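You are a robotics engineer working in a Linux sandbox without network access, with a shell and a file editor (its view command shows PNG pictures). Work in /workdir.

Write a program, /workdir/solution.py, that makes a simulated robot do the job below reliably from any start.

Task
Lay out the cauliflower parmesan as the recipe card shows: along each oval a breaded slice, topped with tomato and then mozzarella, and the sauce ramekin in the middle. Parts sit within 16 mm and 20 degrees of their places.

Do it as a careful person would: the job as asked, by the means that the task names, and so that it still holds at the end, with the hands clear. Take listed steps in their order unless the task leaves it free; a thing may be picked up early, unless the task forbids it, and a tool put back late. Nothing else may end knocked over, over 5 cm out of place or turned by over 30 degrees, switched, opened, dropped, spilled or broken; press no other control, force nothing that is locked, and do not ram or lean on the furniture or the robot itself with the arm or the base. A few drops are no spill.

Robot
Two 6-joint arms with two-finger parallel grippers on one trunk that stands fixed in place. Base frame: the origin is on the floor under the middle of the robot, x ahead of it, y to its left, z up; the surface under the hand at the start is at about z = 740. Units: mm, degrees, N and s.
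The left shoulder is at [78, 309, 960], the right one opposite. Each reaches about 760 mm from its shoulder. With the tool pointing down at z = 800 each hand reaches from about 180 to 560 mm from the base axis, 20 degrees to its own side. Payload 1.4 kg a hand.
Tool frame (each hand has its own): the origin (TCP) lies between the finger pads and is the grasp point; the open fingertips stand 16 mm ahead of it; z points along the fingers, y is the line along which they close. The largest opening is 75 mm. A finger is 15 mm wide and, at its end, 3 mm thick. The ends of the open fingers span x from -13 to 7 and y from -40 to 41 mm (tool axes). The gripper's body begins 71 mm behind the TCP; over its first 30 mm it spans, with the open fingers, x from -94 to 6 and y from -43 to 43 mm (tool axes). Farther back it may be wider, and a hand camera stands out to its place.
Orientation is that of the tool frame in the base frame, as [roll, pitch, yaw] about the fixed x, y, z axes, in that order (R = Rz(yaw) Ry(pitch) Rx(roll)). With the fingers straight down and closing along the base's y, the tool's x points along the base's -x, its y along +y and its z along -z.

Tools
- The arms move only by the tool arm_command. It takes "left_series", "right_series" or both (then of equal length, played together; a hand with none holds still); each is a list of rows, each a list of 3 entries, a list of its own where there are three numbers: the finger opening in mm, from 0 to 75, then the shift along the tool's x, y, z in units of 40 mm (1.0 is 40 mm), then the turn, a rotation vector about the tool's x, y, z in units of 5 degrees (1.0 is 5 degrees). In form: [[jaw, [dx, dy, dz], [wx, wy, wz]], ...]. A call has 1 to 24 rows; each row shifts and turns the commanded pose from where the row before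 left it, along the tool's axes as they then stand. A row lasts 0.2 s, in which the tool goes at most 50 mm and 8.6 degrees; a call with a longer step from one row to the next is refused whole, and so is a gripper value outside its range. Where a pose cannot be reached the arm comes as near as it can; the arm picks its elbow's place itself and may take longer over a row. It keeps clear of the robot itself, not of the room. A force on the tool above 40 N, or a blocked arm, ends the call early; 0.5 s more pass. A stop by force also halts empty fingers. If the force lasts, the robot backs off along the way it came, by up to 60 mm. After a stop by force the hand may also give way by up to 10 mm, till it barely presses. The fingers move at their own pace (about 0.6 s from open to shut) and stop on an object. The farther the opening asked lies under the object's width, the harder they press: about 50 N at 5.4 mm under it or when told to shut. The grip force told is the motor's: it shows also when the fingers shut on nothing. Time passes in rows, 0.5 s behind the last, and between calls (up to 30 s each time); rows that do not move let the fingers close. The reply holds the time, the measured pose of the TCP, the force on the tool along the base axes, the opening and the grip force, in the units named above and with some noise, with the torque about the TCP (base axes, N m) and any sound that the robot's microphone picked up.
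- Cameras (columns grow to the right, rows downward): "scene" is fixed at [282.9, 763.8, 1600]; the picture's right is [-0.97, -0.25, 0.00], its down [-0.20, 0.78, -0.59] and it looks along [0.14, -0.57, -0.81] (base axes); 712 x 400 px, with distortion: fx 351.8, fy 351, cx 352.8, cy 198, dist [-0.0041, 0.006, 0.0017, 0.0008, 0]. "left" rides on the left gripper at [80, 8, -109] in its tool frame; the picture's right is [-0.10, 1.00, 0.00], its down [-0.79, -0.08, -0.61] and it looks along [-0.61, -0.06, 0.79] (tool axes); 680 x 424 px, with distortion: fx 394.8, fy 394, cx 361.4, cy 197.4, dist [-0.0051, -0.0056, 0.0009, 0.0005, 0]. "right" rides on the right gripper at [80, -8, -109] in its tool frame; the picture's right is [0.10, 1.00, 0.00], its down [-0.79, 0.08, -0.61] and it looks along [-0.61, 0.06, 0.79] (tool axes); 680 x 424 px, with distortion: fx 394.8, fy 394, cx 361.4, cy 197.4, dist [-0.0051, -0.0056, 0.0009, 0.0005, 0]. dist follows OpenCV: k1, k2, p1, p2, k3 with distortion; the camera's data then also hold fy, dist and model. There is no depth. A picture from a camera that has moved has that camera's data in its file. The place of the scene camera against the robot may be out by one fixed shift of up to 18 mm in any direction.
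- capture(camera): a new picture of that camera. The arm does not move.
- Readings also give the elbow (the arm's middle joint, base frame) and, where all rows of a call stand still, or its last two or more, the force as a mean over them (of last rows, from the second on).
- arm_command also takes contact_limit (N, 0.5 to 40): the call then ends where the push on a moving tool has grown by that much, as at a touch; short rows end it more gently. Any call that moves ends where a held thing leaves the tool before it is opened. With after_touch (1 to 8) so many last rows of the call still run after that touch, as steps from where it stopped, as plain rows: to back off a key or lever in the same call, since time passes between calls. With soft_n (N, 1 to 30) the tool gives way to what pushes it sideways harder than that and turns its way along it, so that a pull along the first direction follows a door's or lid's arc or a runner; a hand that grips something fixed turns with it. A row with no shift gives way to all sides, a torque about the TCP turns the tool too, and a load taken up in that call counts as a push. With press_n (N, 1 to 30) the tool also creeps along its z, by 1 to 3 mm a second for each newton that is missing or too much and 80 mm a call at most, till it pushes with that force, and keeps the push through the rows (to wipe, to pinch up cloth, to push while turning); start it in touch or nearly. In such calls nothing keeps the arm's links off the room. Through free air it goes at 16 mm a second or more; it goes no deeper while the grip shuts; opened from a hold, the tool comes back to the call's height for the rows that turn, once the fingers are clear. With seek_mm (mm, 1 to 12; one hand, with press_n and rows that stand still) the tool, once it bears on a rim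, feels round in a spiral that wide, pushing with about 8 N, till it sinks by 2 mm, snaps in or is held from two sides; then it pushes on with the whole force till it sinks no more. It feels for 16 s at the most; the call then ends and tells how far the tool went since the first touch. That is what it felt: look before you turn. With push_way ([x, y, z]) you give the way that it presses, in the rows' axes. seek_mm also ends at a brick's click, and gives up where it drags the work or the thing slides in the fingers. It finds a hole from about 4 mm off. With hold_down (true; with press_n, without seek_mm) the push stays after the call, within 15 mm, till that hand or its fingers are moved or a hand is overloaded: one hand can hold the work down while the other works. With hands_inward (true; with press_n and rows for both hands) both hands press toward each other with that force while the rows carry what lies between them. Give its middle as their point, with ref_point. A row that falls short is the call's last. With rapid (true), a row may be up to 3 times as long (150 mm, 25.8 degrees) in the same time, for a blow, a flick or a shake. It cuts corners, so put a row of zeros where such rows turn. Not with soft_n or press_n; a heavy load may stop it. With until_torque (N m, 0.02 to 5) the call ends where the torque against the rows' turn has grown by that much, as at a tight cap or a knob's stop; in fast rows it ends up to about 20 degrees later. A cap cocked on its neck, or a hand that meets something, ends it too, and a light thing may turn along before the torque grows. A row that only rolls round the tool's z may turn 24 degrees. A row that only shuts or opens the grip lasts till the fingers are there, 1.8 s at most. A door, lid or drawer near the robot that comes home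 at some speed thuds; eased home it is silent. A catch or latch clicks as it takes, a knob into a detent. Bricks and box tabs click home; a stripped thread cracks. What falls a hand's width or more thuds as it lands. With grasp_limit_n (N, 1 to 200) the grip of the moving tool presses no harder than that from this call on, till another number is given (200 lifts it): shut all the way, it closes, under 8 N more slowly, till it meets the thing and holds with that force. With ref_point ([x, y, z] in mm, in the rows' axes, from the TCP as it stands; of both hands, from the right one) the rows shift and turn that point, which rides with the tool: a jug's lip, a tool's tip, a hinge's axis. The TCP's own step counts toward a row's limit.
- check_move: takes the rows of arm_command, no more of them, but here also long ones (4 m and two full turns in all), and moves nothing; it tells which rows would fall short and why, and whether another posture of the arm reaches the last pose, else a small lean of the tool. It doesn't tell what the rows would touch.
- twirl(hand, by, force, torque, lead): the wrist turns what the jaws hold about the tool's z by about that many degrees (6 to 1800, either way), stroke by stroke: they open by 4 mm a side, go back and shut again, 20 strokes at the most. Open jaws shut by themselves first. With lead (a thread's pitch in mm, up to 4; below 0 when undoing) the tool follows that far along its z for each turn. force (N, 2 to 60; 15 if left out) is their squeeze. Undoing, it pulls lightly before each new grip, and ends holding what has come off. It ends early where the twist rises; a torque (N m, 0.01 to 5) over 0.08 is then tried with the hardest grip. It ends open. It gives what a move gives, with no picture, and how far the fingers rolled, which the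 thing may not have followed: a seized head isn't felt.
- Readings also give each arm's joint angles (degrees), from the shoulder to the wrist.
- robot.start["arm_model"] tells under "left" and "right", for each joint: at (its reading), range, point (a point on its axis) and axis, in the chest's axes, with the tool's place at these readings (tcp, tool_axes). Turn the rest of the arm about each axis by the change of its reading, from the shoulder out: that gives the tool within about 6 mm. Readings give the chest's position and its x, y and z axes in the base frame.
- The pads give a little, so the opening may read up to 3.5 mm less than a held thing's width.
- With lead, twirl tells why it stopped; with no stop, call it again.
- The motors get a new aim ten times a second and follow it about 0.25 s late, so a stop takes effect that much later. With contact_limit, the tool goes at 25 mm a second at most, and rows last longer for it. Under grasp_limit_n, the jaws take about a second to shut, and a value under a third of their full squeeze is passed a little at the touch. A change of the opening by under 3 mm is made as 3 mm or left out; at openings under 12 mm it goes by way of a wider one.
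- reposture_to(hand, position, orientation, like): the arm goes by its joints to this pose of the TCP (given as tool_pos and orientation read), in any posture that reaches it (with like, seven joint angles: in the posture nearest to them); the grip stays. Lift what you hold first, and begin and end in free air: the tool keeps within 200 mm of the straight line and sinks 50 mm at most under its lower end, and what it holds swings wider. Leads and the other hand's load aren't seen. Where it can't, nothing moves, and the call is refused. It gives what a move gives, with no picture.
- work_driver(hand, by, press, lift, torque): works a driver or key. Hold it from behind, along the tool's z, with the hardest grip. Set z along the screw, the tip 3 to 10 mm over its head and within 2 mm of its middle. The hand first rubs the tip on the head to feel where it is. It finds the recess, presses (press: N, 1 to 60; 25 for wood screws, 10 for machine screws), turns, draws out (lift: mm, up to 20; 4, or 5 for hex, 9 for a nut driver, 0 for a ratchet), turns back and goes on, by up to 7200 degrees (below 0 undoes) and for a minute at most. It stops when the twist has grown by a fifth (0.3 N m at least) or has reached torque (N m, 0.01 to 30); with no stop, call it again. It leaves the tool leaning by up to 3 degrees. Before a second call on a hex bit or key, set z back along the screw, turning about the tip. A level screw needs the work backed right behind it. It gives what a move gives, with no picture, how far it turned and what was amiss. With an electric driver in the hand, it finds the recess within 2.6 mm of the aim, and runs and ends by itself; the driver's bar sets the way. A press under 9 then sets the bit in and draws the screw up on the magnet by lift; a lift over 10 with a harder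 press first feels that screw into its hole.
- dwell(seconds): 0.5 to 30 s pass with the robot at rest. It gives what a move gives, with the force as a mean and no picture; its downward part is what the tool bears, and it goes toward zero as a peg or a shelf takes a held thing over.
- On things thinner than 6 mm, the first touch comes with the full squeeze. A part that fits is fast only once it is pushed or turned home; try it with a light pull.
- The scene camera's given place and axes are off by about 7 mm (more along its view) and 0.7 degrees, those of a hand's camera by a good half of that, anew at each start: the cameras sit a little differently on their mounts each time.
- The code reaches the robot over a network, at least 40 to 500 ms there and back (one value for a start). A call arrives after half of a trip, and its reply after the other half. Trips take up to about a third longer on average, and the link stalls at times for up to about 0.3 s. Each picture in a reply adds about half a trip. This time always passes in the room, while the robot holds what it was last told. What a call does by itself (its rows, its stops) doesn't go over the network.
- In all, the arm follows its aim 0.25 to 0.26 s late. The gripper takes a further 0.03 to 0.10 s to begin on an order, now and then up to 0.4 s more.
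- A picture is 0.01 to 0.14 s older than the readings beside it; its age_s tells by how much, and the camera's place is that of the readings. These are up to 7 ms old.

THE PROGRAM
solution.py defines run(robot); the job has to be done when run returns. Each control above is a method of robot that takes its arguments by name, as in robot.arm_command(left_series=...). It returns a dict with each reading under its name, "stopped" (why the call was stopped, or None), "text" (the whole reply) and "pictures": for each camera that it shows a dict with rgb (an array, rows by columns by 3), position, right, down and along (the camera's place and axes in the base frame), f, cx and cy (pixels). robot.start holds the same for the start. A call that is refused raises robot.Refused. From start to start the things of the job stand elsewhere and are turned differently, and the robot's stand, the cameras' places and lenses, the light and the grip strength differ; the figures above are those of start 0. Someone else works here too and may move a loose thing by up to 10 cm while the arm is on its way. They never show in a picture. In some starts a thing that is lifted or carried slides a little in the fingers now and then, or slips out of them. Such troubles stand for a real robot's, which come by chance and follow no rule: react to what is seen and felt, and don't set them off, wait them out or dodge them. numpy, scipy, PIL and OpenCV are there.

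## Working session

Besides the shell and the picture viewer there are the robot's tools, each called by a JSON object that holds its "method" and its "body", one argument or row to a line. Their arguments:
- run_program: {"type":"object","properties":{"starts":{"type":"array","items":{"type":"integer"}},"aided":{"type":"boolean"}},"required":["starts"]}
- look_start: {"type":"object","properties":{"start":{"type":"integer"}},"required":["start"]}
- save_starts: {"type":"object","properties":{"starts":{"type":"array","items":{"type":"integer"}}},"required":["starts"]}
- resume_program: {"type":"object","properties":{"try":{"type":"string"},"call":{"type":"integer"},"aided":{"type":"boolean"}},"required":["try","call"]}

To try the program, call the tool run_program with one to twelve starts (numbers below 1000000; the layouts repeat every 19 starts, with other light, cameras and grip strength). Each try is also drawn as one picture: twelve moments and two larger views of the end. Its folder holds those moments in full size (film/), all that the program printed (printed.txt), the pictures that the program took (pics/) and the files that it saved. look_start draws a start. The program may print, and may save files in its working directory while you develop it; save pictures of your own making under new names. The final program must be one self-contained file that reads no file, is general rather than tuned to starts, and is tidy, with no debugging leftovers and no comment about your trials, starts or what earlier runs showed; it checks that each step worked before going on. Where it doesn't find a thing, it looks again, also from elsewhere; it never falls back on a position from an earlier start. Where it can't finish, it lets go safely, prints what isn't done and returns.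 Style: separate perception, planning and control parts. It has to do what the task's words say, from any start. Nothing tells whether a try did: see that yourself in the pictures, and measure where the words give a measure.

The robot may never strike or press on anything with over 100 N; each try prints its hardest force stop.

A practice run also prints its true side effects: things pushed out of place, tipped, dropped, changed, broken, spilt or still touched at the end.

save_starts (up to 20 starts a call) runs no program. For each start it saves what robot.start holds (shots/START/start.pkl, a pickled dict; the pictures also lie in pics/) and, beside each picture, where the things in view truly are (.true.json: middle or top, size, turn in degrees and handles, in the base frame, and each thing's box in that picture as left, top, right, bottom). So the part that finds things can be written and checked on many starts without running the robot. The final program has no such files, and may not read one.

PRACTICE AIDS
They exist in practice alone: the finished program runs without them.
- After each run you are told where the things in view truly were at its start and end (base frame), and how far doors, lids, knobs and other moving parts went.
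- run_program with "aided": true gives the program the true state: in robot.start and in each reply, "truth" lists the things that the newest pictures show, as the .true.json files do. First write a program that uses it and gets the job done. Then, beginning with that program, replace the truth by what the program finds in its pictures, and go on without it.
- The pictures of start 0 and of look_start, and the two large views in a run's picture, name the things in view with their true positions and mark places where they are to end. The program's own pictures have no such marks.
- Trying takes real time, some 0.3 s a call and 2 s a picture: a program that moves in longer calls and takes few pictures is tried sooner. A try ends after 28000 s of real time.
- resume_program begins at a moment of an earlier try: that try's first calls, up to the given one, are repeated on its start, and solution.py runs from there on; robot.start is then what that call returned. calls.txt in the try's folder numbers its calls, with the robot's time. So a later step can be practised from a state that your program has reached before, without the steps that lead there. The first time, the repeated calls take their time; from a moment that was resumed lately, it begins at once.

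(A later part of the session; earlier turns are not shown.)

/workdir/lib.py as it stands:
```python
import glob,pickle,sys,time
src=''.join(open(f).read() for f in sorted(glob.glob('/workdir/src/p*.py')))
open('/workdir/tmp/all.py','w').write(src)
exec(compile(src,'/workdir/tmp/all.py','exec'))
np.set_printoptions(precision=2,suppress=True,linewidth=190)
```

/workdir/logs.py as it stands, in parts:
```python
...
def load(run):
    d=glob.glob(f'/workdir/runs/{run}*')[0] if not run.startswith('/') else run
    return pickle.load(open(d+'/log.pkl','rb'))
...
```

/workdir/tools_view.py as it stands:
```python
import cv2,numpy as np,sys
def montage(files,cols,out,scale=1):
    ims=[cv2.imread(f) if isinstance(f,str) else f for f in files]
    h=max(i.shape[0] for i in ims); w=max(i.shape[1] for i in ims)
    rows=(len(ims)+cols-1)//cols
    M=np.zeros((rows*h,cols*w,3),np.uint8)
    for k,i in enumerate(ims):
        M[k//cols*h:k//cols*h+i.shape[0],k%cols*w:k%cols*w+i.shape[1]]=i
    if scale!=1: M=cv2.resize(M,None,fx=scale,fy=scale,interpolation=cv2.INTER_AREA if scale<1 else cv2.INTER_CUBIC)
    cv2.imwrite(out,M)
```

View /workdir/tmp/a.png

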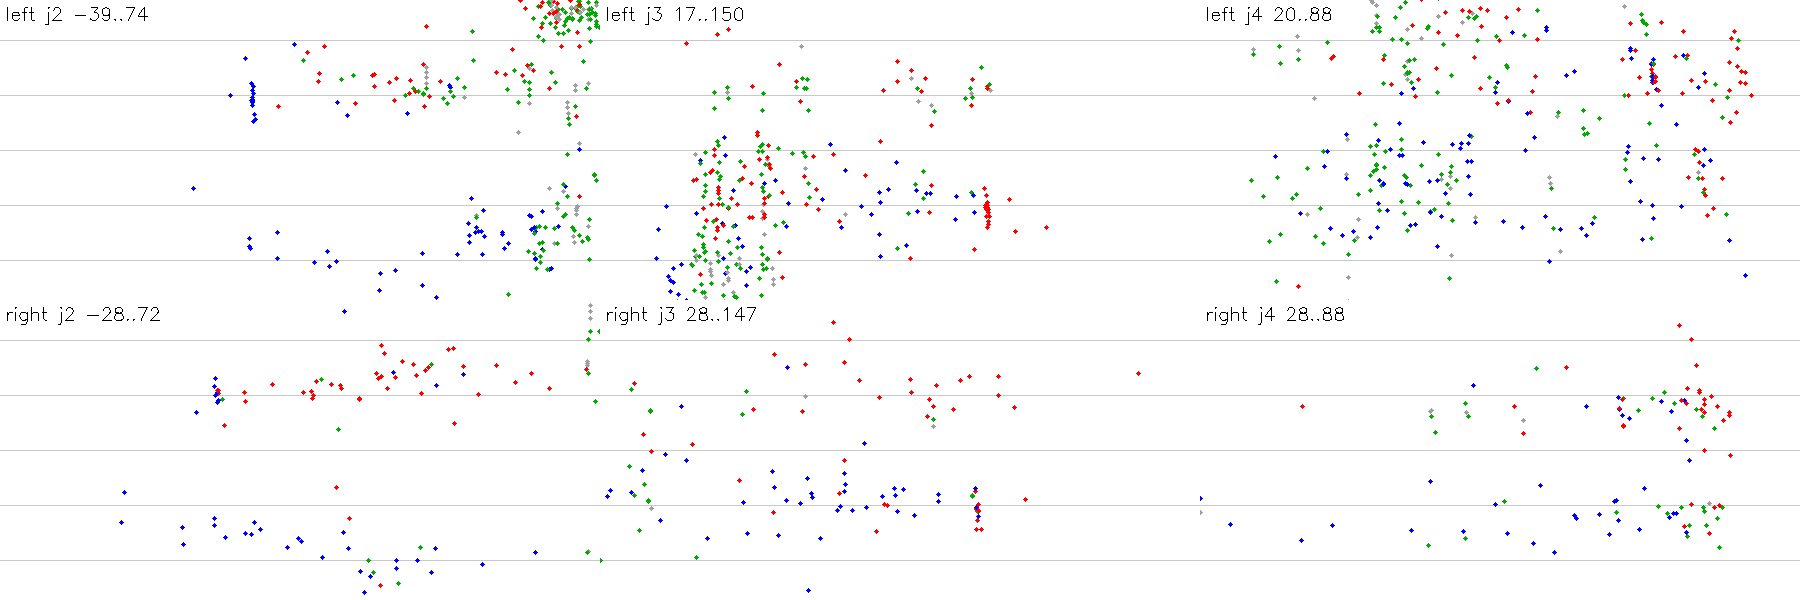

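```bash
cd /workdir && python - <<'EOF'
import sys; sys.path.insert(0,'/workdir')
from logs import *
start,L=load('008')
keys=set()
for l in L:
    if l[0]=='call': keys|=set(l[4])
print(keys)
import collections
extra=collections.Counter()
for l in L:
    if l[0]=='call' and l[2]!='capture':
        for line in l[4]['text'].splitlines():
            if not line.startswith(('time_s','left_','right_','chest')) and 'allow a turn' not in line: extra[line[:150]]+=1; 
print(extra)
for h in SIDES:
    M=[l for l in L if l[0]=='move' and l[2]['hand']==h]
    bad=[i for i,l in enumerate(M) if abs(l[2]['command']-l[2]['joints']).max()>3.3]
    print(h,len(bad),[M[i][1] for i in bad][:20])
    for l in M[bad[0]-5:bad[0]+6]:
        d=l[2]; print(l[1],'goal',d['goal'].round(),'cmd',d['command'].round(1),'lead',(d['command']-d['joints']).round(1))
EOF
```

```text
{'text', 'left_grip_width', 'left hand out of reach, approached as far as the arm can', 'truth', 'left_tool_pos', 'right_finger_force', 'left_joint angles', 'right_grip_width', 'left_elbow', 'chest position', 'stopped', 'chest axes', 'left_finger_force', 'right_joint angles', 'right_elbow', 'left_force', 'left_mean force', 'right_orientation', "right joints allow a turn about the tool's z of", 'right_force', 'taken', 'right_mean force', 'time_s', 'right_ft_torque', 'right hand out of reach, approached as far as the arm can', 'right_tool_pos', "left joints allow a turn about the tool's z of", 'left_ft_torque', 'left_orientation'}
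Counter({'right hand out of reach, approached as far as the arm can: row 2 (row 2: joint 4, 6 at its end (1 is at the shoulder); short by 6.0 mm and 6.0 degrees': 6, 'right hand out of reach, approached as far as the arm can: row 2 (row 2: joint 4, 6 at its end (1 is at the shoulder); short by 7.0 mm and 6.0 degrees': 5, 'right hand out of reach, approached as far as the arm can: row 1 (row 1: joint 4, 6 at its end (1 is at the shoulder); short by 12.0 mm and 5.0 degree': 4, 'right hand out of reach, approached as far as the arm can: row 2 (row 2: joint 4 at its end (1 is at the shoulder); short by 7.0 mm and 5.0 degrees)': 4, 'right hand out of reach, approached as far as the arm can: row 1 (row 1: joint 6 at its end (1 is at the shoulder); short by 16.0 mm and 5.0 degrees)': 3, 'right hand out of reach, approached as far as the arm can: row 1 (row 1: joint 4, 6 at its end (1 is at the shoulder); short by 5.0 mm and 4.0 degrees': 3, 'right hand out of reach, approached as far as the arm can: row 1 (row 1: joint 4, 6 at its end (1 is at the shoulder); short by 10.0 mm and 5.0 degree': 3, 'right hand out of reach, approached as far as the arm can: row 2 (row 2: joint 4 at its end (1 is at the shoulder); short by 9.0 mm and 6.0 degrees)': 3, 'right hand out of reach, approached as far as the arm can: row 2 (row 2: joint 4 at its end (1 is at the shoulder); short by 8.0 mm and 5.0 degrees)': 3, 'right hand out of reach, approached as far as the arm can: row 1 (row 1: joint 4, 6 at its end (1 is at the shoulder); short by 11.0 mm and 5.0 degree': 3, 'left hand out of reach, approached as far as the arm can: row 1 (row 1: joint 4 at its end (1 is at the shoulder); short by 35.0 mm and 5.0 degrees)': 3, 'right hand out of reach, approached as far as the arm can: row 12 (row 12: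 joint 4 at its end (1 is at the shoulder); short by 6.0 mm and 3.0 degrees)': 2, "right hand out of reach, approached as far as the arm can: row 1 (row 1: the arm would meet the robot's body; short by 28.0 mm and 5.0 degrees)": 2, 'right hand out of reach, approached as far as the arm can: row 1 (row 1: joint 4 at its end (1 is at the shoulder); short by 5.0 mm and 3.0 degrees)': 2, 'right hand out of reach, approached as far as the arm can: row 2 (row 2: joint 4 at its end (1 is at the shoulder); short by 5.0 mm and 3.0 degrees)': 2, 'right hand out of reach, approached as far as the arm can: row 2 (row 2: joint 6 at its end (1 is at the shoulder); short by 6.0 mm and 5.0 degrees)': 2, 'left hand out of reach, approached as far as the arm can: row 1 (row 1: joint 4 at its end (1 is at the shoulder); short by 41.0 mm and 7.0 degrees)': 2, 'left hand out of reach, approached as far as the arm can: row 1 (row 1: the arm would meet the other arm; short by 7.0 mm and 1.0 degrees)': 2, 'left hand out of reach, approached as far as the arm can: row 1 (row 1: the arm would meet the other arm; short by 4.0 mm and 1.0 degrees)': 2, 'left hand out of reach, approached as far as the arm can: row 2 (row 2: the arm would meet the other arm; short by 6.0 mm and 1.0 degrees)': 2, 'left hand out of reach, approached as far as the arm can: row 1 (row 1: joint 4 at its end (1 is at the shoulder); short by 28.0 mm and 3.0 degrees)': 2, 'right hand out of reach, approached as far as the arm can: row 1 (row 1: joint 4, 6 at its end (1 is at the shoulder); short by 15.0 mm and 5.0 degree': 2, 'right hand out of reach, approached as far as the arm can: row 1 (row 1: joint 4, 6 at its end (1 is at the shoulder); short by 7.0 mm and 5.0 degrees': 2, 'right hand out of reach, approached as far as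 the arm can: row 1 (row 1: joint 4, 6 at its end (1 is at the shoulder); short by 14.0 mm and 5.0 degree': 2, 'right hand out of reach, approached as far as the arm can: row 1 (row 1: joint 4, 6 at its end (1 is at the shoulder); short by 6.0 mm and 3.0 degrees': 2, 'right hand out of reach, approached as far as the arm can: row 1 (row 1: joint 4, 6 at its end (1 is at the shoulder); short by 4.0 mm and 4.0 degrees': 2, 'right hand out of reach, approached as far as the arm can: row 1 (row 1: joint 4, 6 at its end (1 is at the shoulder); short by 5.0 mm and 5.0 degrees': 2, 'right hand out of reach, approached as far as the arm can: row 2 (row 2: joint 4 at its end (1 is at the shoulder); short by 10.0 mm and 5.0 degrees)': 2, 'right hand out of reach, approached as far as the arm can: row 1 (row 1: joint 4, 6 at its end (1 is at the shoulder); short by 8.0 mm and 4.0 degrees': 2, 'right hand out of reach, approached as far as the arm can: row 1 (row 1: joint 4, 6 at its end (1 is at the shoulder); short by 13.0 mm and 6.0 degree': 2, 'left hand out of reach, approached as far as the arm can: row 1 (row 1: joint 4 at its end (1 is at the shoulder); short by 27.0 mm and 3.0 degrees)': 2, 'right hand out of reach, approached as far as the arm can: row 1 (row 1: joint 4 at its end (1 is at the shoulder); short by 26.0 mm and 7.0 degrees)': 2, 'right hand out of reach, approached as far as the arm can: row 19 (row 19: joint 4 at its end (1 is at the shoulder); short by 10.0 mm and 6.0 degrees': 1, 'right hand out of reach, approached as far as the arm can: row 2 (row 2: joint 4 at its end (1 is at the shoulder); short by 12.0 mm and 3.0 degrees)': 1, 'right hand out of reach, approached as far as the arm can: row 10 (row 10: joint 6 at its end (1 is at the shoulder); short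 by 1.0 mm and 5.0 degrees)': 1, 'right hand out of reach, approached as far as the arm can: row 13 (row 13: joint 4 at its end (1 is at the shoulder); short by 7.0 mm and 3.0 degrees)': 1, 'right hand out of reach, approached as far as the arm can: row 14 (row 14: joint 6 at its end (1 is at the shoulder); short by 12.0 mm and 5.0 degrees': 1, 'right hand out of reach, approached as far as the arm can: row 3 (row 3: the arm would meet the other arm; short by 5.0 mm and 2.0 degrees)': 1, 'right hand out of reach, approached as far as the arm can: row 8 (row 8: joint 4 at its end (1 is at the shoulder); short by 11.0 mm and 5.0 degrees)': 1, 'right hand out of reach, approached as far as the arm can: row 10 (row 10: joint 6 at its end (1 is at the shoulder); short by 19.0 mm and 7.0 degrees': 1, 'right hand out of reach, approached as far as the arm can: row 16 (row 16: joint 6 at its end (1 is at the shoulder); short by 3.0 mm and 4.0 degrees)': 1, 'right hand out of reach, approached as far as the arm can: row 2 (row 2: joint 6 at its end (1 is at the shoulder); short by 10.0 mm and 2.0 degrees)': 1, 'right hand out of reach, approached as far as the arm can: row 1 (row 1: joint 6 at its end (1 is at the shoulder); short by 5.0 mm and 3.0 degrees)': 1, 'right hand out of reach, approached as far as the arm can: row 1 (row 1: joint 6 at its end (1 is at the shoulder); short by 5.0 mm and 5.0 degrees)': 1, "right hand out of reach, approached as far as the arm can: row 10 (row 10: the arm would meet the robot's body; short by 16.0 mm and 4.0 degrees)": 1, "right hand out of reach, approached as far as the arm can: row 1 (row 1: the arm would meet the robot's body; short by 23.0 mm and 3.0 degrees)": 1, 'right hand out of reach, approached as far as the arm can: row 10 (row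 10: joint 4 at its end (1 is at the shoulder); short by 20.0 mm and 1.0 degrees': 1, "right hand out of reach, approached as far as the arm can: row 11 (row 11: the arm would meet the robot's body; short by 19.0 mm and 2.0 degrees)": 1, "right hand out of reach, approached as far as the arm can: row 1 (row 1: the arm would meet the robot's body; short by 9.0 mm and 2.0 degrees)": 1, "right hand out of reach, approached as far as the arm can: row 1 (row 1: the arm would meet the robot's body; short by 28.0 mm and 1.0 degrees)": 1, "right hand out of reach, approached as far as the arm can: row 5 (row 5: the arm would meet the robot's body; short by 7.0 mm and 1.0 degrees)": 1, "right hand out of reach, approached as far as the arm can: row 1 (row 1: the arm would meet the robot's body; short by 26.0 mm and 5.0 degrees)": 1, "right hand out of reach, approached as far as the arm can: row 1 (row 1: the arm would meet the robot's body; short by 29.0 mm and 5.0 degrees)": 1, "right hand out of reach, approached as far as the arm can: row 1 (row 1: the arm would meet the robot's body; short by 11.0 mm and 2.0 degrees)": 1, 'right hand out of reach, approached as far as the arm can: row 11 (row 11: joint 6 at its end (1 is at the shoulder); short by 16.0 mm and 3.0 degrees': 1, 'right hand out of reach, approached as far as the arm can: row 1 (row 1: joint 6 at its end (1 is at the shoulder); short by 13.0 mm and 1.0 degrees)': 1, 'right hand out of reach, approached as far as the arm can: row 3 (row 3: joint 4 at its end (1 is at the shoulder); short by 9.0 mm and 1.0 degrees)': 1, 'right hand out of reach, approached as far as the arm can: row 6 (row 6: joint 4 at its end (1 is at the shoulder); short by 31.0 mm and 4.0 degrees)': 1, 'right hand out of reach, approached as far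 as the arm can: row 8 (row 8: joint 6 at its end (1 is at the shoulder); short by 4.0 mm and 2.0 degrees)': 1, 'right hand out of reach, approached as far as the arm can: row 4 (row 4: joint 4 at its end (1 is at the shoulder); short by 9.0 mm and 5.0 degrees)': 1, 'right hand out of reach, approached as far as the arm can: row 3 (row 3: joint 6 at its end (1 is at the shoulder); short by 7.0 mm and 4.0 degrees)': 1, 'right hand out of reach, approached as far as the arm can: row 7 (row 7: joint 4 at its end (1 is at the shoulder); short by 4.0 mm and 3.0 degrees)': 1, 'right hand out of reach, approached as far as the arm can: row 10 (row 10: joint 6 at its end (1 is at the shoulder); short by 3.0 mm and 2.0 degrees)': 1, 'right hand out of reach, approached as far as the arm can: row 4 (row 4: joint 4 at its end (1 is at the shoulder); short by 5.0 mm and 3.0 degrees)': 1, 'right hand out of reach, approached as far as the arm can: row 7 (row 7: joint 6 at its end (1 is at the shoulder); short by 6.0 mm and 4.0 degrees)': 1, 'right hand out of reach, approached as far as the arm can: row 1 (row 1: joint 6 at its end (1 is at the shoulder); short by 6.0 mm and 4.0 degrees)': 1, 'right hand out of reach, approached as far as the arm can: row 5 (row 5: joint 4 at its end (1 is at the shoulder); short by 6.0 mm and 5.0 degrees)': 1, 'right hand out of reach, approached as far as the arm can: row 5 (row 5: joint 6 at its end (1 is at the shoulder); short by 15.0 mm and 8.0 degrees)': 1, 'right hand out of reach, approached as far as the arm can: row 10 (row 10: joint 6 at its end (1 is at the shoulder); short by 12.0 mm and 5.0 degrees': 1, 'right hand out of reach, approached as far as the arm can: row 1 (row 1: joint 6 at its end (1 is at the shoulder); short by 23.0 mm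 and 0.0 degrees)': 1, 'right hand out of reach, approached as far as the arm can: row 5 (row 5: joint 6 at its end (1 is at the shoulder); short by 20.0 mm and 3.0 degrees)': 1, "right hand out of reach, approached as far as the arm can: row 10 (row 10: the arm would meet the robot's body; short by 9.0 mm and 7.0 degrees)": 1, "right hand out of reach, approached as far as the arm can: row 11 (row 11: the arm would meet the robot's body; short by 7.0 mm and 4.0 degrees)": 1, "right hand out of reach, approached as far as the arm can: row 10 (row 10: the arm would meet the robot's body; short by 12.0 mm and 7.0 degrees)": 1, "right hand out of reach, approached as far as the arm can: row 11 (row 11: the arm would meet the robot's body; short by 7.0 mm and 3.0 degrees)": 1, "right hand out of reach, approached as far as the arm can: row 10 (row 10: the arm would meet the robot's body; short by 18.0 mm and 7.0 degrees)": 1, "right hand out of reach, approached as far as the arm can: row 1 (row 1: the arm would meet the robot's body; short by 11.0 mm and 7.0 degrees)": 1, "right hand out of reach, approached as far as the arm can: row 4 (row 4: the arm would meet the robot's body; short by 8.0 mm and 3.0 degrees)": 1, "right hand out of reach, approached as far as the arm can: row 1 (row 1: the arm would meet the robot's body; short by 8.0 mm and 4.0 degrees)": 1, "right hand out of reach, approached as far as the arm can: row 1 (row 1: the arm would meet the robot's body; short by 7.0 mm and 2.0 degrees)": 1, 'right hand out of reach, approached as far as the arm can: row 6 (row 6: joint 6 at its end (1 is at the shoulder); short by 10.0 mm and 2.0 degrees)': 1, 'right hand out of reach, approached as far as the arm can: row 4 (row 4: joint 6 at its end (1 is at the shoulder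); short by 15.0 mm and 7.0 degrees)': 1, 'right hand out of reach, approached as far as the arm can: row 20 (row 20: joint 4 at its end (1 is at the shoulder); short by 4.0 mm and 4.0 degrees)': 1, 'right hand out of reach, approached as far as the arm can: row 14 (row 14: joint 6 at its end (1 is at the shoulder); short by 6.0 mm and 8.0 degrees)': 1, 'right hand out of reach, approached as far as the arm can: row 1 (row 1: joint 6 at its end (1 is at the shoulder); short by 18.0 mm and 3.0 degrees)': 1, 'right hand out of reach, approached as far as the arm can: row 1 (row 1: joint 6 at its end (1 is at the shoulder); short by 8.0 mm and 3.0 degrees)': 1, 'right hand out of reach, approached as far as the arm can: row 8 (row 8: joint 6 at its end (1 is at the shoulder); short by 10.0 mm and 3.0 degrees)': 1, 'right hand out of reach, approached as far as the arm can: row 10 (row 10: joint 4 at its end (1 is at the shoulder); short by 6.0 mm and 4.0 degrees)': 1, 'right hand out of reach, approached as far as the arm can: row 6 (row 6: joint 6 at its end (1 is at the shoulder); short by 7.0 mm and 4.0 degrees)': 1, 'right hand out of reach, approached as far as the arm can: row 12 (row 12: joint 4 at its end (1 is at the shoulder); short by 8.0 mm and 4.0 degrees)': 1, 'right hand out of reach, approached as far as the arm can: row 9 (row 9: joint 6 at its end (1 is at the shoulder); short by 17.0 mm and 8.0 degrees)': 1, 'right hand out of reach, approached as far as the arm can: row 9 (row 9: joint 6 at its end (1 is at the shoulder); short by 7.0 mm and 3.0 degrees)': 1, 'right hand out of reach, approached as far as the arm can: row 13 (row 13: joint 4 at its end (1 is at the shoulder); short by 10.0 mm and 5.0 degr< truncated 16085 characters >w 1 (row 1: joint 4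 at its end (1 is at the shoulder); short by 6.0 mm and 3.0 degrees)': 1, 'right hand out of reach, approached as far as the arm can: row 3 (row 3: joint 4, 6 at its end (1 is at the shoulder); short by 5.0 mm and 6.0 degrees': 1, 'right hand out of reach, approached as far as the arm can: row 8 (row 8: joint 6 at its end (1 is at the shoulder); short by 7.0 mm and 6.0 degrees)': 1, 'right hand out of reach, approached as far as the arm can: row 9 (row 9: joint 4 at its end (1 is at the shoulder); short by 4.0 mm and 2.0 degrees)': 1, "left hand out of reach, approached as far as the arm can: row 14 (row 14: the arm would meet the robot's body; short by 15.0 mm and 5.0 degrees)": 1, 'right hand out of reach, approached as far as the arm can: row 10 (row 10: joint 4, 6 at its end (1 is at the shoulder); short by 3.0 mm and 2.0 degre': 1, 'right hand out of reach, approached as far as the arm can: row 6 (row 6: joint 4 at its end (1 is at the shoulder); short by 4.0 mm and 3.0 degrees)': 1, "left hand out of reach, approached as far as the arm can: row 3 (row 3: the arm would meet the robot's body; short by 24.0 mm and 3.0 degrees)": 1, 'left hand out of reach, approached as far as the arm can: row 7 (row 7: joint 4 at its end (1 is at the shoulder); short by 11.0 mm and 4.0 degrees)': 1, 'right hand out of reach, approached as far as the arm can: row 1 (row 1: the arm would meet the other arm; short by 12.0 mm and 3.0 degrees)': 1, 'right hand out of reach, approached as far as the arm can: row 1 (row 1: the arm would meet the other arm; short by 8.0 mm and 2.0 degrees)': 1, "left hand out of reach, approached as far as the arm can: row 3 (row 3: the arm would meet the robot's body; short by 15.0 mm and 5.0 degrees)": 1, 'left hand out of reach, approached as far as the arm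 can: row 5 (row 5: the arm would meet the other arm; short by 12.0 mm and 1.0 degrees)': 1, 'right hand out of reach, approached as far as the arm can: row 1 (row 1: the arm would meet the other arm; short by 13.0 mm and 8.0 degrees)': 1, 'right hand out of reach, approached as far as the arm can: row 14 (row 14: joint 4 at its end (1 is at the shoulder); short by 21.0 mm and 8.0 degrees': 1, 'right hand out of reach, approached as far as the arm can: row 1 (row 1: joint 4 at its end (1 is at the shoulder); short by 12.0 mm and 4.0 degrees)': 1, "left hand out of reach, approached as far as the arm can: row 2 (row 2: the arm would meet the robot's body; short by 15.0 mm and 2.0 degrees)": 1, "left hand out of reach, approached as far as the arm can: row 3 (row 3: the arm would meet the robot's body; short by 17.0 mm and 5.0 degrees)": 1, "left hand out of reach, approached as far as the arm can: row 1 (row 1: the arm would meet the robot's body; short by 30.0 mm and 4.0 degrees)": 1, 'left hand out of reach, approached as far as the arm can: row 4 (row 4: joint 4 at its end (1 is at the shoulder); short by 19.0 mm and 3.0 degrees)': 1, 'left hand out of reach, approached as far as the arm can: row 1 (row 1: joint 4 at its end (1 is at the shoulder); short by 34.0 mm and 5.0 degrees)': 1, 'right hand out of reach, approached as far as the arm can: row 1 (row 1: joint 4 at its end (1 is at the shoulder); short by 18.0 mm and 6.0 degrees)': 1, 'left hand out of reach, approached as far as the arm can: row 14 (row 14: joint 4 at its end (1 is at the shoulder); short by 12.0 mm and 1.0 degrees)': 1, 'right hand out of reach, approached as far as the arm can: row 1 (row 1: joint 4 at its end (1 is at the shoulder); short by 16.0 mm and 5.0 degrees)': 1, 'left hand out of reach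, approached as far as the arm can: row 1 (row 1: joint 4 at its end (1 is at the shoulder); short by 17.0 mm and 2.0 degrees)': 1, 'left hand out of reach, approached as far as the arm can: row 1 (row 1: joint 4 at its end (1 is at the shoulder); short by 3.0 mm and 3.0 degrees)': 1, 'right hand out of reach, approached as far as the arm can: row 1 (row 1: joint 4 at its end (1 is at the shoulder); short by 6.0 mm and 2.0 degrees)': 1, 'left hand out of reach, approached as far as the arm can: row 13 (row 13: joint 6 at its end (1 is at the shoulder); short by 2.0 mm and 5.0 degrees)': 1, 'left hand out of reach, approached as far as the arm can: row 1 (row 1: joint 6 at its end (1 is at the shoulder); short by 1.0 mm and 5.0 degrees)': 1, 'left hand out of reach, approached as far as the arm can: row 1 (row 1: joint 6 at its end (1 is at the shoulder); short by 32.0 mm and 4.0 degrees)': 1, 'right hand out of reach, approached as far as the arm can: row 1 (row 1: joint 4 at its end (1 is at the shoulder); short by 9.0 mm and 2.0 degrees)': 1, 'left hand out of reach, approached as far as the arm can: row 3 (row 3: joint 4 at its end (1 is at the shoulder); short by 25.0 mm and 3.0 degrees)': 1, 'right hand out of reach, approached as far as the arm can: row 1 (row 1: joint 4 at its end (1 is at the shoulder); short by 31.0 mm and 2.0 degrees)': 1, 'right hand out of reach, approached as far as the arm can: row 3 (row 3: joint 6 at its end (1 is at the shoulder); short by 4.0 mm and 2.0 degrees)': 1, 'right hand out of reach, approached as far as the arm can: row 1 (row 1: joint 6 at its end (1 is at the shoulder); short by 21.0 mm and 5.0 degrees)': 1, 'right hand out of reach, approached as far as the arm can: row 1 (row 1: joint 6 at its end (1 is at the shoulder); short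 by 33.0 mm and 2.0 degrees)': 1, 'right hand out of reach, approached as far as the arm can: row 11 (row 11: joint 4 at its end (1 is at the shoulder); short by 6.0 mm and 6.0 degrees)': 1, 'right hand out of reach, approached as far as the arm can: row 4 (row 4: joint 4 at its end (1 is at the shoulder); short by 8.0 mm and 3.0 degrees)': 1, 'right hand out of reach, approached as far as the arm can: row 4 (row 4: joint 4 at its end (1 is at the shoulder); short by 11.0 mm and 6.0 degrees)': 1, 'right hand out of reach, approached as far as the arm can: row 1 (row 1: joint 4 at its end (1 is at the shoulder); short by 10.0 mm and 1.0 degrees)': 1, 'left hand out of reach, approached as far as the arm can: row 3 (row 3: joint 4 at its end (1 is at the shoulder); short by 20.0 mm and 1.0 degrees)': 1, 'left hand out of reach, approached as far as the arm can: row 2 (row 2: joint 4 at its end (1 is at the shoulder); short by 7.0 mm and 1.0 degrees)': 1, 'left hand out of reach, approached as far as the arm can: row 5 (row 5: joint 4 at its end (1 is at the shoulder); short by 11.0 mm and 2.0 degrees)': 1, 'left hand out of reach, approached as far as the arm can: row 8 (row 8: joint 4 at its end (1 is at the shoulder); short by 12.0 mm and 5.0 degrees)': 1, 'right hand out of reach, approached as far as the arm can: row 1 (row 1: joint 4 at its end (1 is at the shoulder); short by 23.0 mm and 6.0 degrees)': 1, 'left hand out of reach, approached as far as the arm can: row 19 (row 19: joint 4 at its end (1 is at the shoulder); short by 11.0 mm and 3.0 degrees)': 1, 'left hand out of reach, approached as far as the arm can: row 1 (row 1: joint 4 at its end (1 is at the shoulder); short by 14.0 mm and 4.0 degrees)': 1, 'right hand out of reach, approached as far as the arm can: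 row 1 (row 1: joint 4 at its end (1 is at the shoulder); short by 24.0 mm and 6.0 degrees)': 1, 'left hand out of reach, approached as far as the arm can: row 3 (row 3: joint 4 at its end (1 is at the shoulder); short by 6.0 mm and 2.0 degrees)': 1, 'left hand out of reach, approached as far as the arm can: row 1 (row 1: joint 4 at its end (1 is at the shoulder); short by 9.0 mm and 4.0 degrees)': 1, 'right hand out of reach, approached as far as the arm can: row 1 (row 1: joint 4 at its end (1 is at the shoulder); short by 25.0 mm and 6.0 degrees)': 1, 'left hand out of reach, approached as far as the arm can: row 2 (row 2: joint 4 at its end (1 is at the shoulder); short by 26.0 mm and 2.0 degrees)': 1, 'left hand out of reach, approached as far as the arm can: row 3 (row 3: joint 4 at its end (1 is at the shoulder); short by 13.0 mm and 2.0 degrees)': 1, 'left hand out of reach, approached as far as the arm can: row 1 (row 1: joint 4 at its end (1 is at the shoulder); short by 23.0 mm and 4.0 degrees)': 1, 'right hand out of reach, approached as far as the arm can: row 1 (row 1: joint 4 at its end (1 is at the shoulder); short by 39.0 mm and 4.0 degrees)': 1, 'right hand out of reach, approached as far as the arm can: row 2 (row 2: joint 4 at its end (1 is at the shoulder); short by 26.0 mm and 8.0 degrees)': 1, 'left hand out of reach, approached as far as the arm can: row 1 (row 1: joint 4 at its end (1 is at the shoulder); short by 39.0 mm and 6.0 degrees)': 1, 'right hand out of reach, approached as far as the arm can: row 12 (row 12: joint 6 at its end (1 is at the shoulder); short by 18.0 mm and 4.0 degrees': 1, 'right hand out of reach, approached as far as the arm can: row 1 (row 1: joint 6 at its end (1 is at the shoulder); short by 7.0 mm and 1.0 degrees)':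 1, 'left hand out of reach, approached as far as the arm can: row 1 (row 1: joint 4 at its end (1 is at the shoulder); short by 37.0 mm and 6.0 degrees)': 1, 'right hand out of reach, approached as far as the arm can: row 2 (row 2: joint 6 at its end (1 is at the shoulder); short by 17.0 mm and 5.0 degrees)': 1, 'left hand out of reach, approached as far as the arm can: row 4 (row 4: joint 4 at its end (1 is at the shoulder); short by 10.0 mm and 1.0 degrees)': 1, 'left hand out of reach, approached as far as the arm can: row 19 (row 19: joint 4 at its end (1 is at the shoulder); short by 4.0 mm and 0.0 degrees)': 1, 'left hand out of reach, approached as far as the arm can: row 3 (row 3: joint 4 at its end (1 is at the shoulder); short by 11.0 mm and 1.0 degrees)': 1, 'left hand out of reach, approached as far as the arm can: row 3 (row 3: joint 4 at its end (1 is at the shoulder); short by 9.0 mm and 4.0 degrees)': 1, "left hand out of reach, approached as far as the arm can: row 11 (row 11: the arm would meet the robot's body; short by 4.0 mm and 1.0 degrees)": 1, "left hand out of reach, approached as far as the arm can: row 11 (row 11: the arm would meet the robot's body; short by 17.0 mm and 7.0 degrees)": 1, 'left hand out of reach, approached as far as the arm can: row 3 (row 3: joint 6 at its end (1 is at the shoulder); short by 24.0 mm and 3.0 degrees)': 1, 'left hand out of reach, approached as far as the arm can: row 2 (row 2: joint 6 at its end (1 is at the shoulder); short by 40.0 mm and 6.0 degrees)': 1, "left hand out of reach, approached as far as the arm can: row 3 (row 3: the arm would meet the robot's body; short by 14.0 mm and 5.0 degrees)": 1, "left hand out of reach, approached as far as the arm can: row 3 (row 3: the arm would meet the robot's body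; short by 8.0 mm and 3.0 degrees)": 1, 'left hand out of reach, approached as far as the arm can: row 4 (row 4: joint 6 at its end (1 is at the shoulder); short by 20.0 mm and 7.0 degrees)': 1, 'left hand out of reach, approached as far as the arm can: row 1 (row 1: joint 6 at its end (1 is at the shoulder); short by 7.0 mm and 2.0 degrees)': 1, 'right hand out of reach, approached as far as the arm can: row 1 (row 1: joint 6 at its end (1 is at the shoulder); short by 19.0 mm and 4.0 degrees)': 1, 'right hand out of reach, approached as far as the arm can: row 12 (row 12: joint 6 at its end (1 is at the shoulder); short by 3.0 mm and 3.0 degrees)': 1, 'right hand out of reach, approached as far as the arm can: row 1 (row 1: joint 6 at its end (1 is at the shoulder); short by 19.0 mm and 1.0 degrees)': 1, 'right hand out of reach, approached as far as the arm can: row 1 (row 1: joint 6 at its end (1 is at the shoulder); short by 34.0 mm and 7.0 degrees)': 1, "left hand out of reach, approached as far as the arm can: row 1 (row 1: the arm can't take that pose from this posture; short by 8.0 mm and 1.0 degree": 1, 'right hand out of reach, approached as far as the arm can: row 20 (row 20: joint 6 at its end (1 is at the shoulder); short by 2.0 mm and 4.0 degrees)': 1})
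left 139 [140, 181, 196, 304, 313, 315, 348, 372, 408, 421, 423, 444, 447, 460, 461, 482, 497, 498, 504, 520]
134 goal [530. 451. 764. -88.   5.] cmd [  14.2   58.8   64.1   58.3   -4.6 -105.2] lead [-0.5 -1.9  1.3 -1.4  1.  -0.6]
135 goal [530. 451. 764. -88.   5.] cmd [  15.1   61.9   62.3   61.    -7.  -103.5] lead [ 0.1  1.  -0.1  0.7 -1.1  0.9]
136 goal [530. 451. 764. -88.   5.] cmd [  14.2   61.7   62.1   60.8   -4.8 -105.2] lead [-0.5  0.8 -0.3  0.6  0.8 -0.6]
137 goal [530. 451. 764. -88.   5.] cmd [  15.    61.7   61.9   60.8   -7.1 -103.5] lead [ 0.   0.8 -0.   0.6 -0.9  0.8]
139 goal [532. 452. 823. -88.   5.] cmd [  15.    55.1   55.3   71.4   -4.8 -105.3] lead [ 0.  -2.9 -0.5  1.   1.1 -0.5]
140 goal [529. 451. 823. -88.   5.] cmd [  15.1   53.2   56.4   71.1   -7.3 -105.3] lead [ 0.1 -3.4  0.   0.5 -0.9 -0.4]
142 goal [340. 122. 836. -46.   5.] cmd [-33.6  25.7 106.7  45.   -0.9 -13.7] lead [-0.7  0.9 -0.9  1.1  0.9  1.2]
144 goal [401. 150. 823. -19.   5.] cmd [-22.9  35.8  94.4  48.    0.4   3. ] lead [ 0.2  1.2 -1.3  1.5  0.9  1.3]
145 goal [401. 150. 782. -19.   5.] cmd [-22.9  40.6  98.9  38.5   0.4   3.4] lead [ 0.2  1.1  0.9 -1.4  0.8  1.2]
146 goal [401. 150. 769. -19.   5.] cmd [-22.9  42.  100.   35.6  -1.8   1.6] lead [ 0.2  1.   1.1 -1.5 -1.1 -0.4]
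147 goal [401. 150. 764. -19.   5.] cmd [-22.9  42.6 100.3  34.7   0.5   1.6] lead [ 0.2  1.1  0.9 -1.9  0.9 -0.3]
right 128 [630, 633, 636, 638, 643, 664, 671, 681, 684, 688, 692, 694, 695, 707, 712, 720, 723, 726, 729, 732]
598 goal [ 483. -143.  937.    1.    7.] cmd [ 19.9  48.4  45.4  80.5  -4.1 -18.5] lead [-0.4  0.5  0.8 -0.1 -0.7 -0.8]
600 goal [ 336. -121.  919.   42.  -10.] cmd [35.6 30.2 79.8 79.5 -3.1  8.2] lead [ 0.4 -2.6  2.   0.4 -0.9  1. ]
603 goal [ 260. -470.  950.  -40.    0.] cmd [-39.8   8.7 102.5  70.4   0.3  -0.1] lead [-0.4  1.1 -1.   0.6  1.1 -0.5]
625 goal [ 272. -222.  976.    3.   -6.] cmd [ 17.8   5.4 101.5  80.1   1.5 -14.1] lead [ 0.3  0.7 -0.8  0.8  0.9 -0.3]
627 goal [ 431. -239.  931.   83.  -11.] cmd [ 20.8  32.8  76.5  74.7 -12.2  64.1] lead [ 0.4  0.9 -0.6 -1.5 -0.8  0.9]
630 goal [426. -38. 960. -76. -13.] cmd [  26.8   33.    67.2   74.9   10.7 -102.4] lead [  4.   -2.5  -2.6 -12.    9.2 -96.5]
633 goal [334. -70. 918. -40.  16.] cmd [ 42.2  16.9  95.3  63.9 -17.  -81.6] lead [  34.5    3.2   -9.3   11.7  -27.7 -125.4]
636 goal [ 260. -470.  950.  -40.    0.] cmd [-39.2   9.7 101.4  71.1  -2.6  -0.8] lead [-32.9 -44.2  68.2 -14.9  -1.1 -70.1]
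638 goal [ 260. -470.  950.  -40.    0.] cmd [-40.4   5.5 104.4  67.6  -2.3  -0.8] lead [-50.2 -46.4  68.4 -18.7  -0.7 -82.6]
643 goal [ 260. -470.  950.  -40.    0.] cmd [-40.4   5.6 104.3  67.6  -2.1  -0.8] lead [-45.5 -42.5  64.5 -19.    0.1 -75.9]
664 goal [ 260. -470.  950.  -40.    0.] cmd [-40.4   5.6 104.4  67.6  -2.1  -0.8] lead [-50.4 -37.6  57.8 -18.2   2.5 -77.9]
```

```bash
cd /workdir && cat > t8.py <<'EOF'
from logs import *
rows={h:[] for h in SIDES}
for run in sys.argv[2:]:
  start,L=load(run)
  for h in SIDES:
    M=[l[2] for l in L if l[0]=='move' and l[2]['hand']==h and l[1]<int(sys.argv[1])]
    for p,d in zip(M,M[1:]):
        if d['goal'][2]>790 : rows[h].append((p['joints'],d['joints'],d['command'],d['want'],{None:0,'breaded slice':1,'sauce ramekin':2}.get(d['held'],3)))
R=rows['left']+rows['right']; P,J,C,Wt,H=(np.array(x) for x in zip(*R)); need=Wt-P; lead=C-J; err=J-Wt
q=np.radians(J); fore=np.sin(q[:,1]+q[:,2]-.24); lev=np.sin(q[:,1])+.6*fore
print('sizes .1-.6 .6-1.5 1.5-4 >4: n, mean lead, sd lead')
for j in range(6):
    s=''
    for sg in (1,-1):
        for lo,hi in ((.1,.6),(.6,1.5),(1.5,4),(4,200)):
            k=(need[:,j]*sg>lo)&(need[:,j]*sg<=hi)&(H!=1)&(H!=2)
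            s+=' |%3d %5.2f %4.2f'%(k.sum(),lead[k,j].mean(),lead[k,j].std()) if k.sum()>2 else ' |              '
    print(j+1,s)
for j,x in ((1,lev),(2,fore),(3,np.sin(q[:,1]+q[:,2]+q[:,3]))):
    for sg in (1,-1):
        k=(need[:,j]*sg>2); A=np.c_[np.ones(len(x)),x,H==1,H==2,H==3][k]; c=np.linalg.lstsq(A,lead[k,j],rcond=None)[0]
        print('j',j+1,sg,'1,lever,slice,ramekin,topping',c,'rms %.2f'%(A@c-lead[k,j]).std())
EOF
python t8.py 600 008
```

```text
sizes .1-.6 .6-1.5 1.5-4 >4: n, mean lead, sd lead
1  |  9  0.30 0.16 |               | 11  0.33 0.11 | 71  0.39 0.11 | 15 -0.37 0.22 | 10 -0.46 0.11 |  6 -0.42 0.03 | 52 -0.49 0.11
2  |  6  0.88 1.03 |  7 -0.51 1.52 | 11  1.39 1.35 | 58  1.61 0.75 | 12 -0.95 1.17 | 11 -0.48 1.36 | 19 -1.09 1.33 | 72 -0.98 1.28
3  |               |  4 -0.17 0.87 |  6  0.52 1.31 | 73 -0.03 1.09 |  9  0.47 1.53 |  9 -0.78 1.10 | 19 -2.35 1.27 | 76 -1.63 1.39
4  |  9 -0.09 0.96 |  7 -0.57 0.95 | 28  1.48 1.09 | 63  1.14 1.05 |  5 -0.02 0.84 |  5  0.30 1.23 | 16  0.06 1.25 | 57 -0.21 1.24
5  | 22  0.78 0.52 | 10  0.75 0.54 | 13  0.76 0.61 | 49  0.53 0.85 | 19 -0.49 0.70 | 10 -0.51 0.87 | 21 -0.50 0.89 | 41 -0.72 0.65
6  | 16  0.56 0.57 |               |  3  1.03 0.14 | 63  0.92 0.15 | 14 -0.22 0.50 |               |               | 80 -0.69 0.20
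j 2 1 1,lever,slice,ramekin,topping [-1.4   2.41 -0.49  0.   -0.96] rms 0.66
j 2 -1 1,lever,slice,ramekin,topping [ 0.9  -1.8  -0.15  0.   -0.05] rms 1.20
j 3 1 1,lever,slice,ramekin,topping [ 11.26 -11.48  -1.26   0.     1.43] rms 1.03
j 3 -1 1,lever,slice,ramekin,topping [  8.91 -10.71   0.37   0.    -0.79] rms 1.31
j 4 1 1,lever,slice,ramekin,topping [ 0.94  2.84  0.06  0.   -0.14] rms 0.91
j 4 -1 1,lever,slice,ramekin,topping [-0.31  1.18  1.3   0.   -1.6 ] rms 1.14
```

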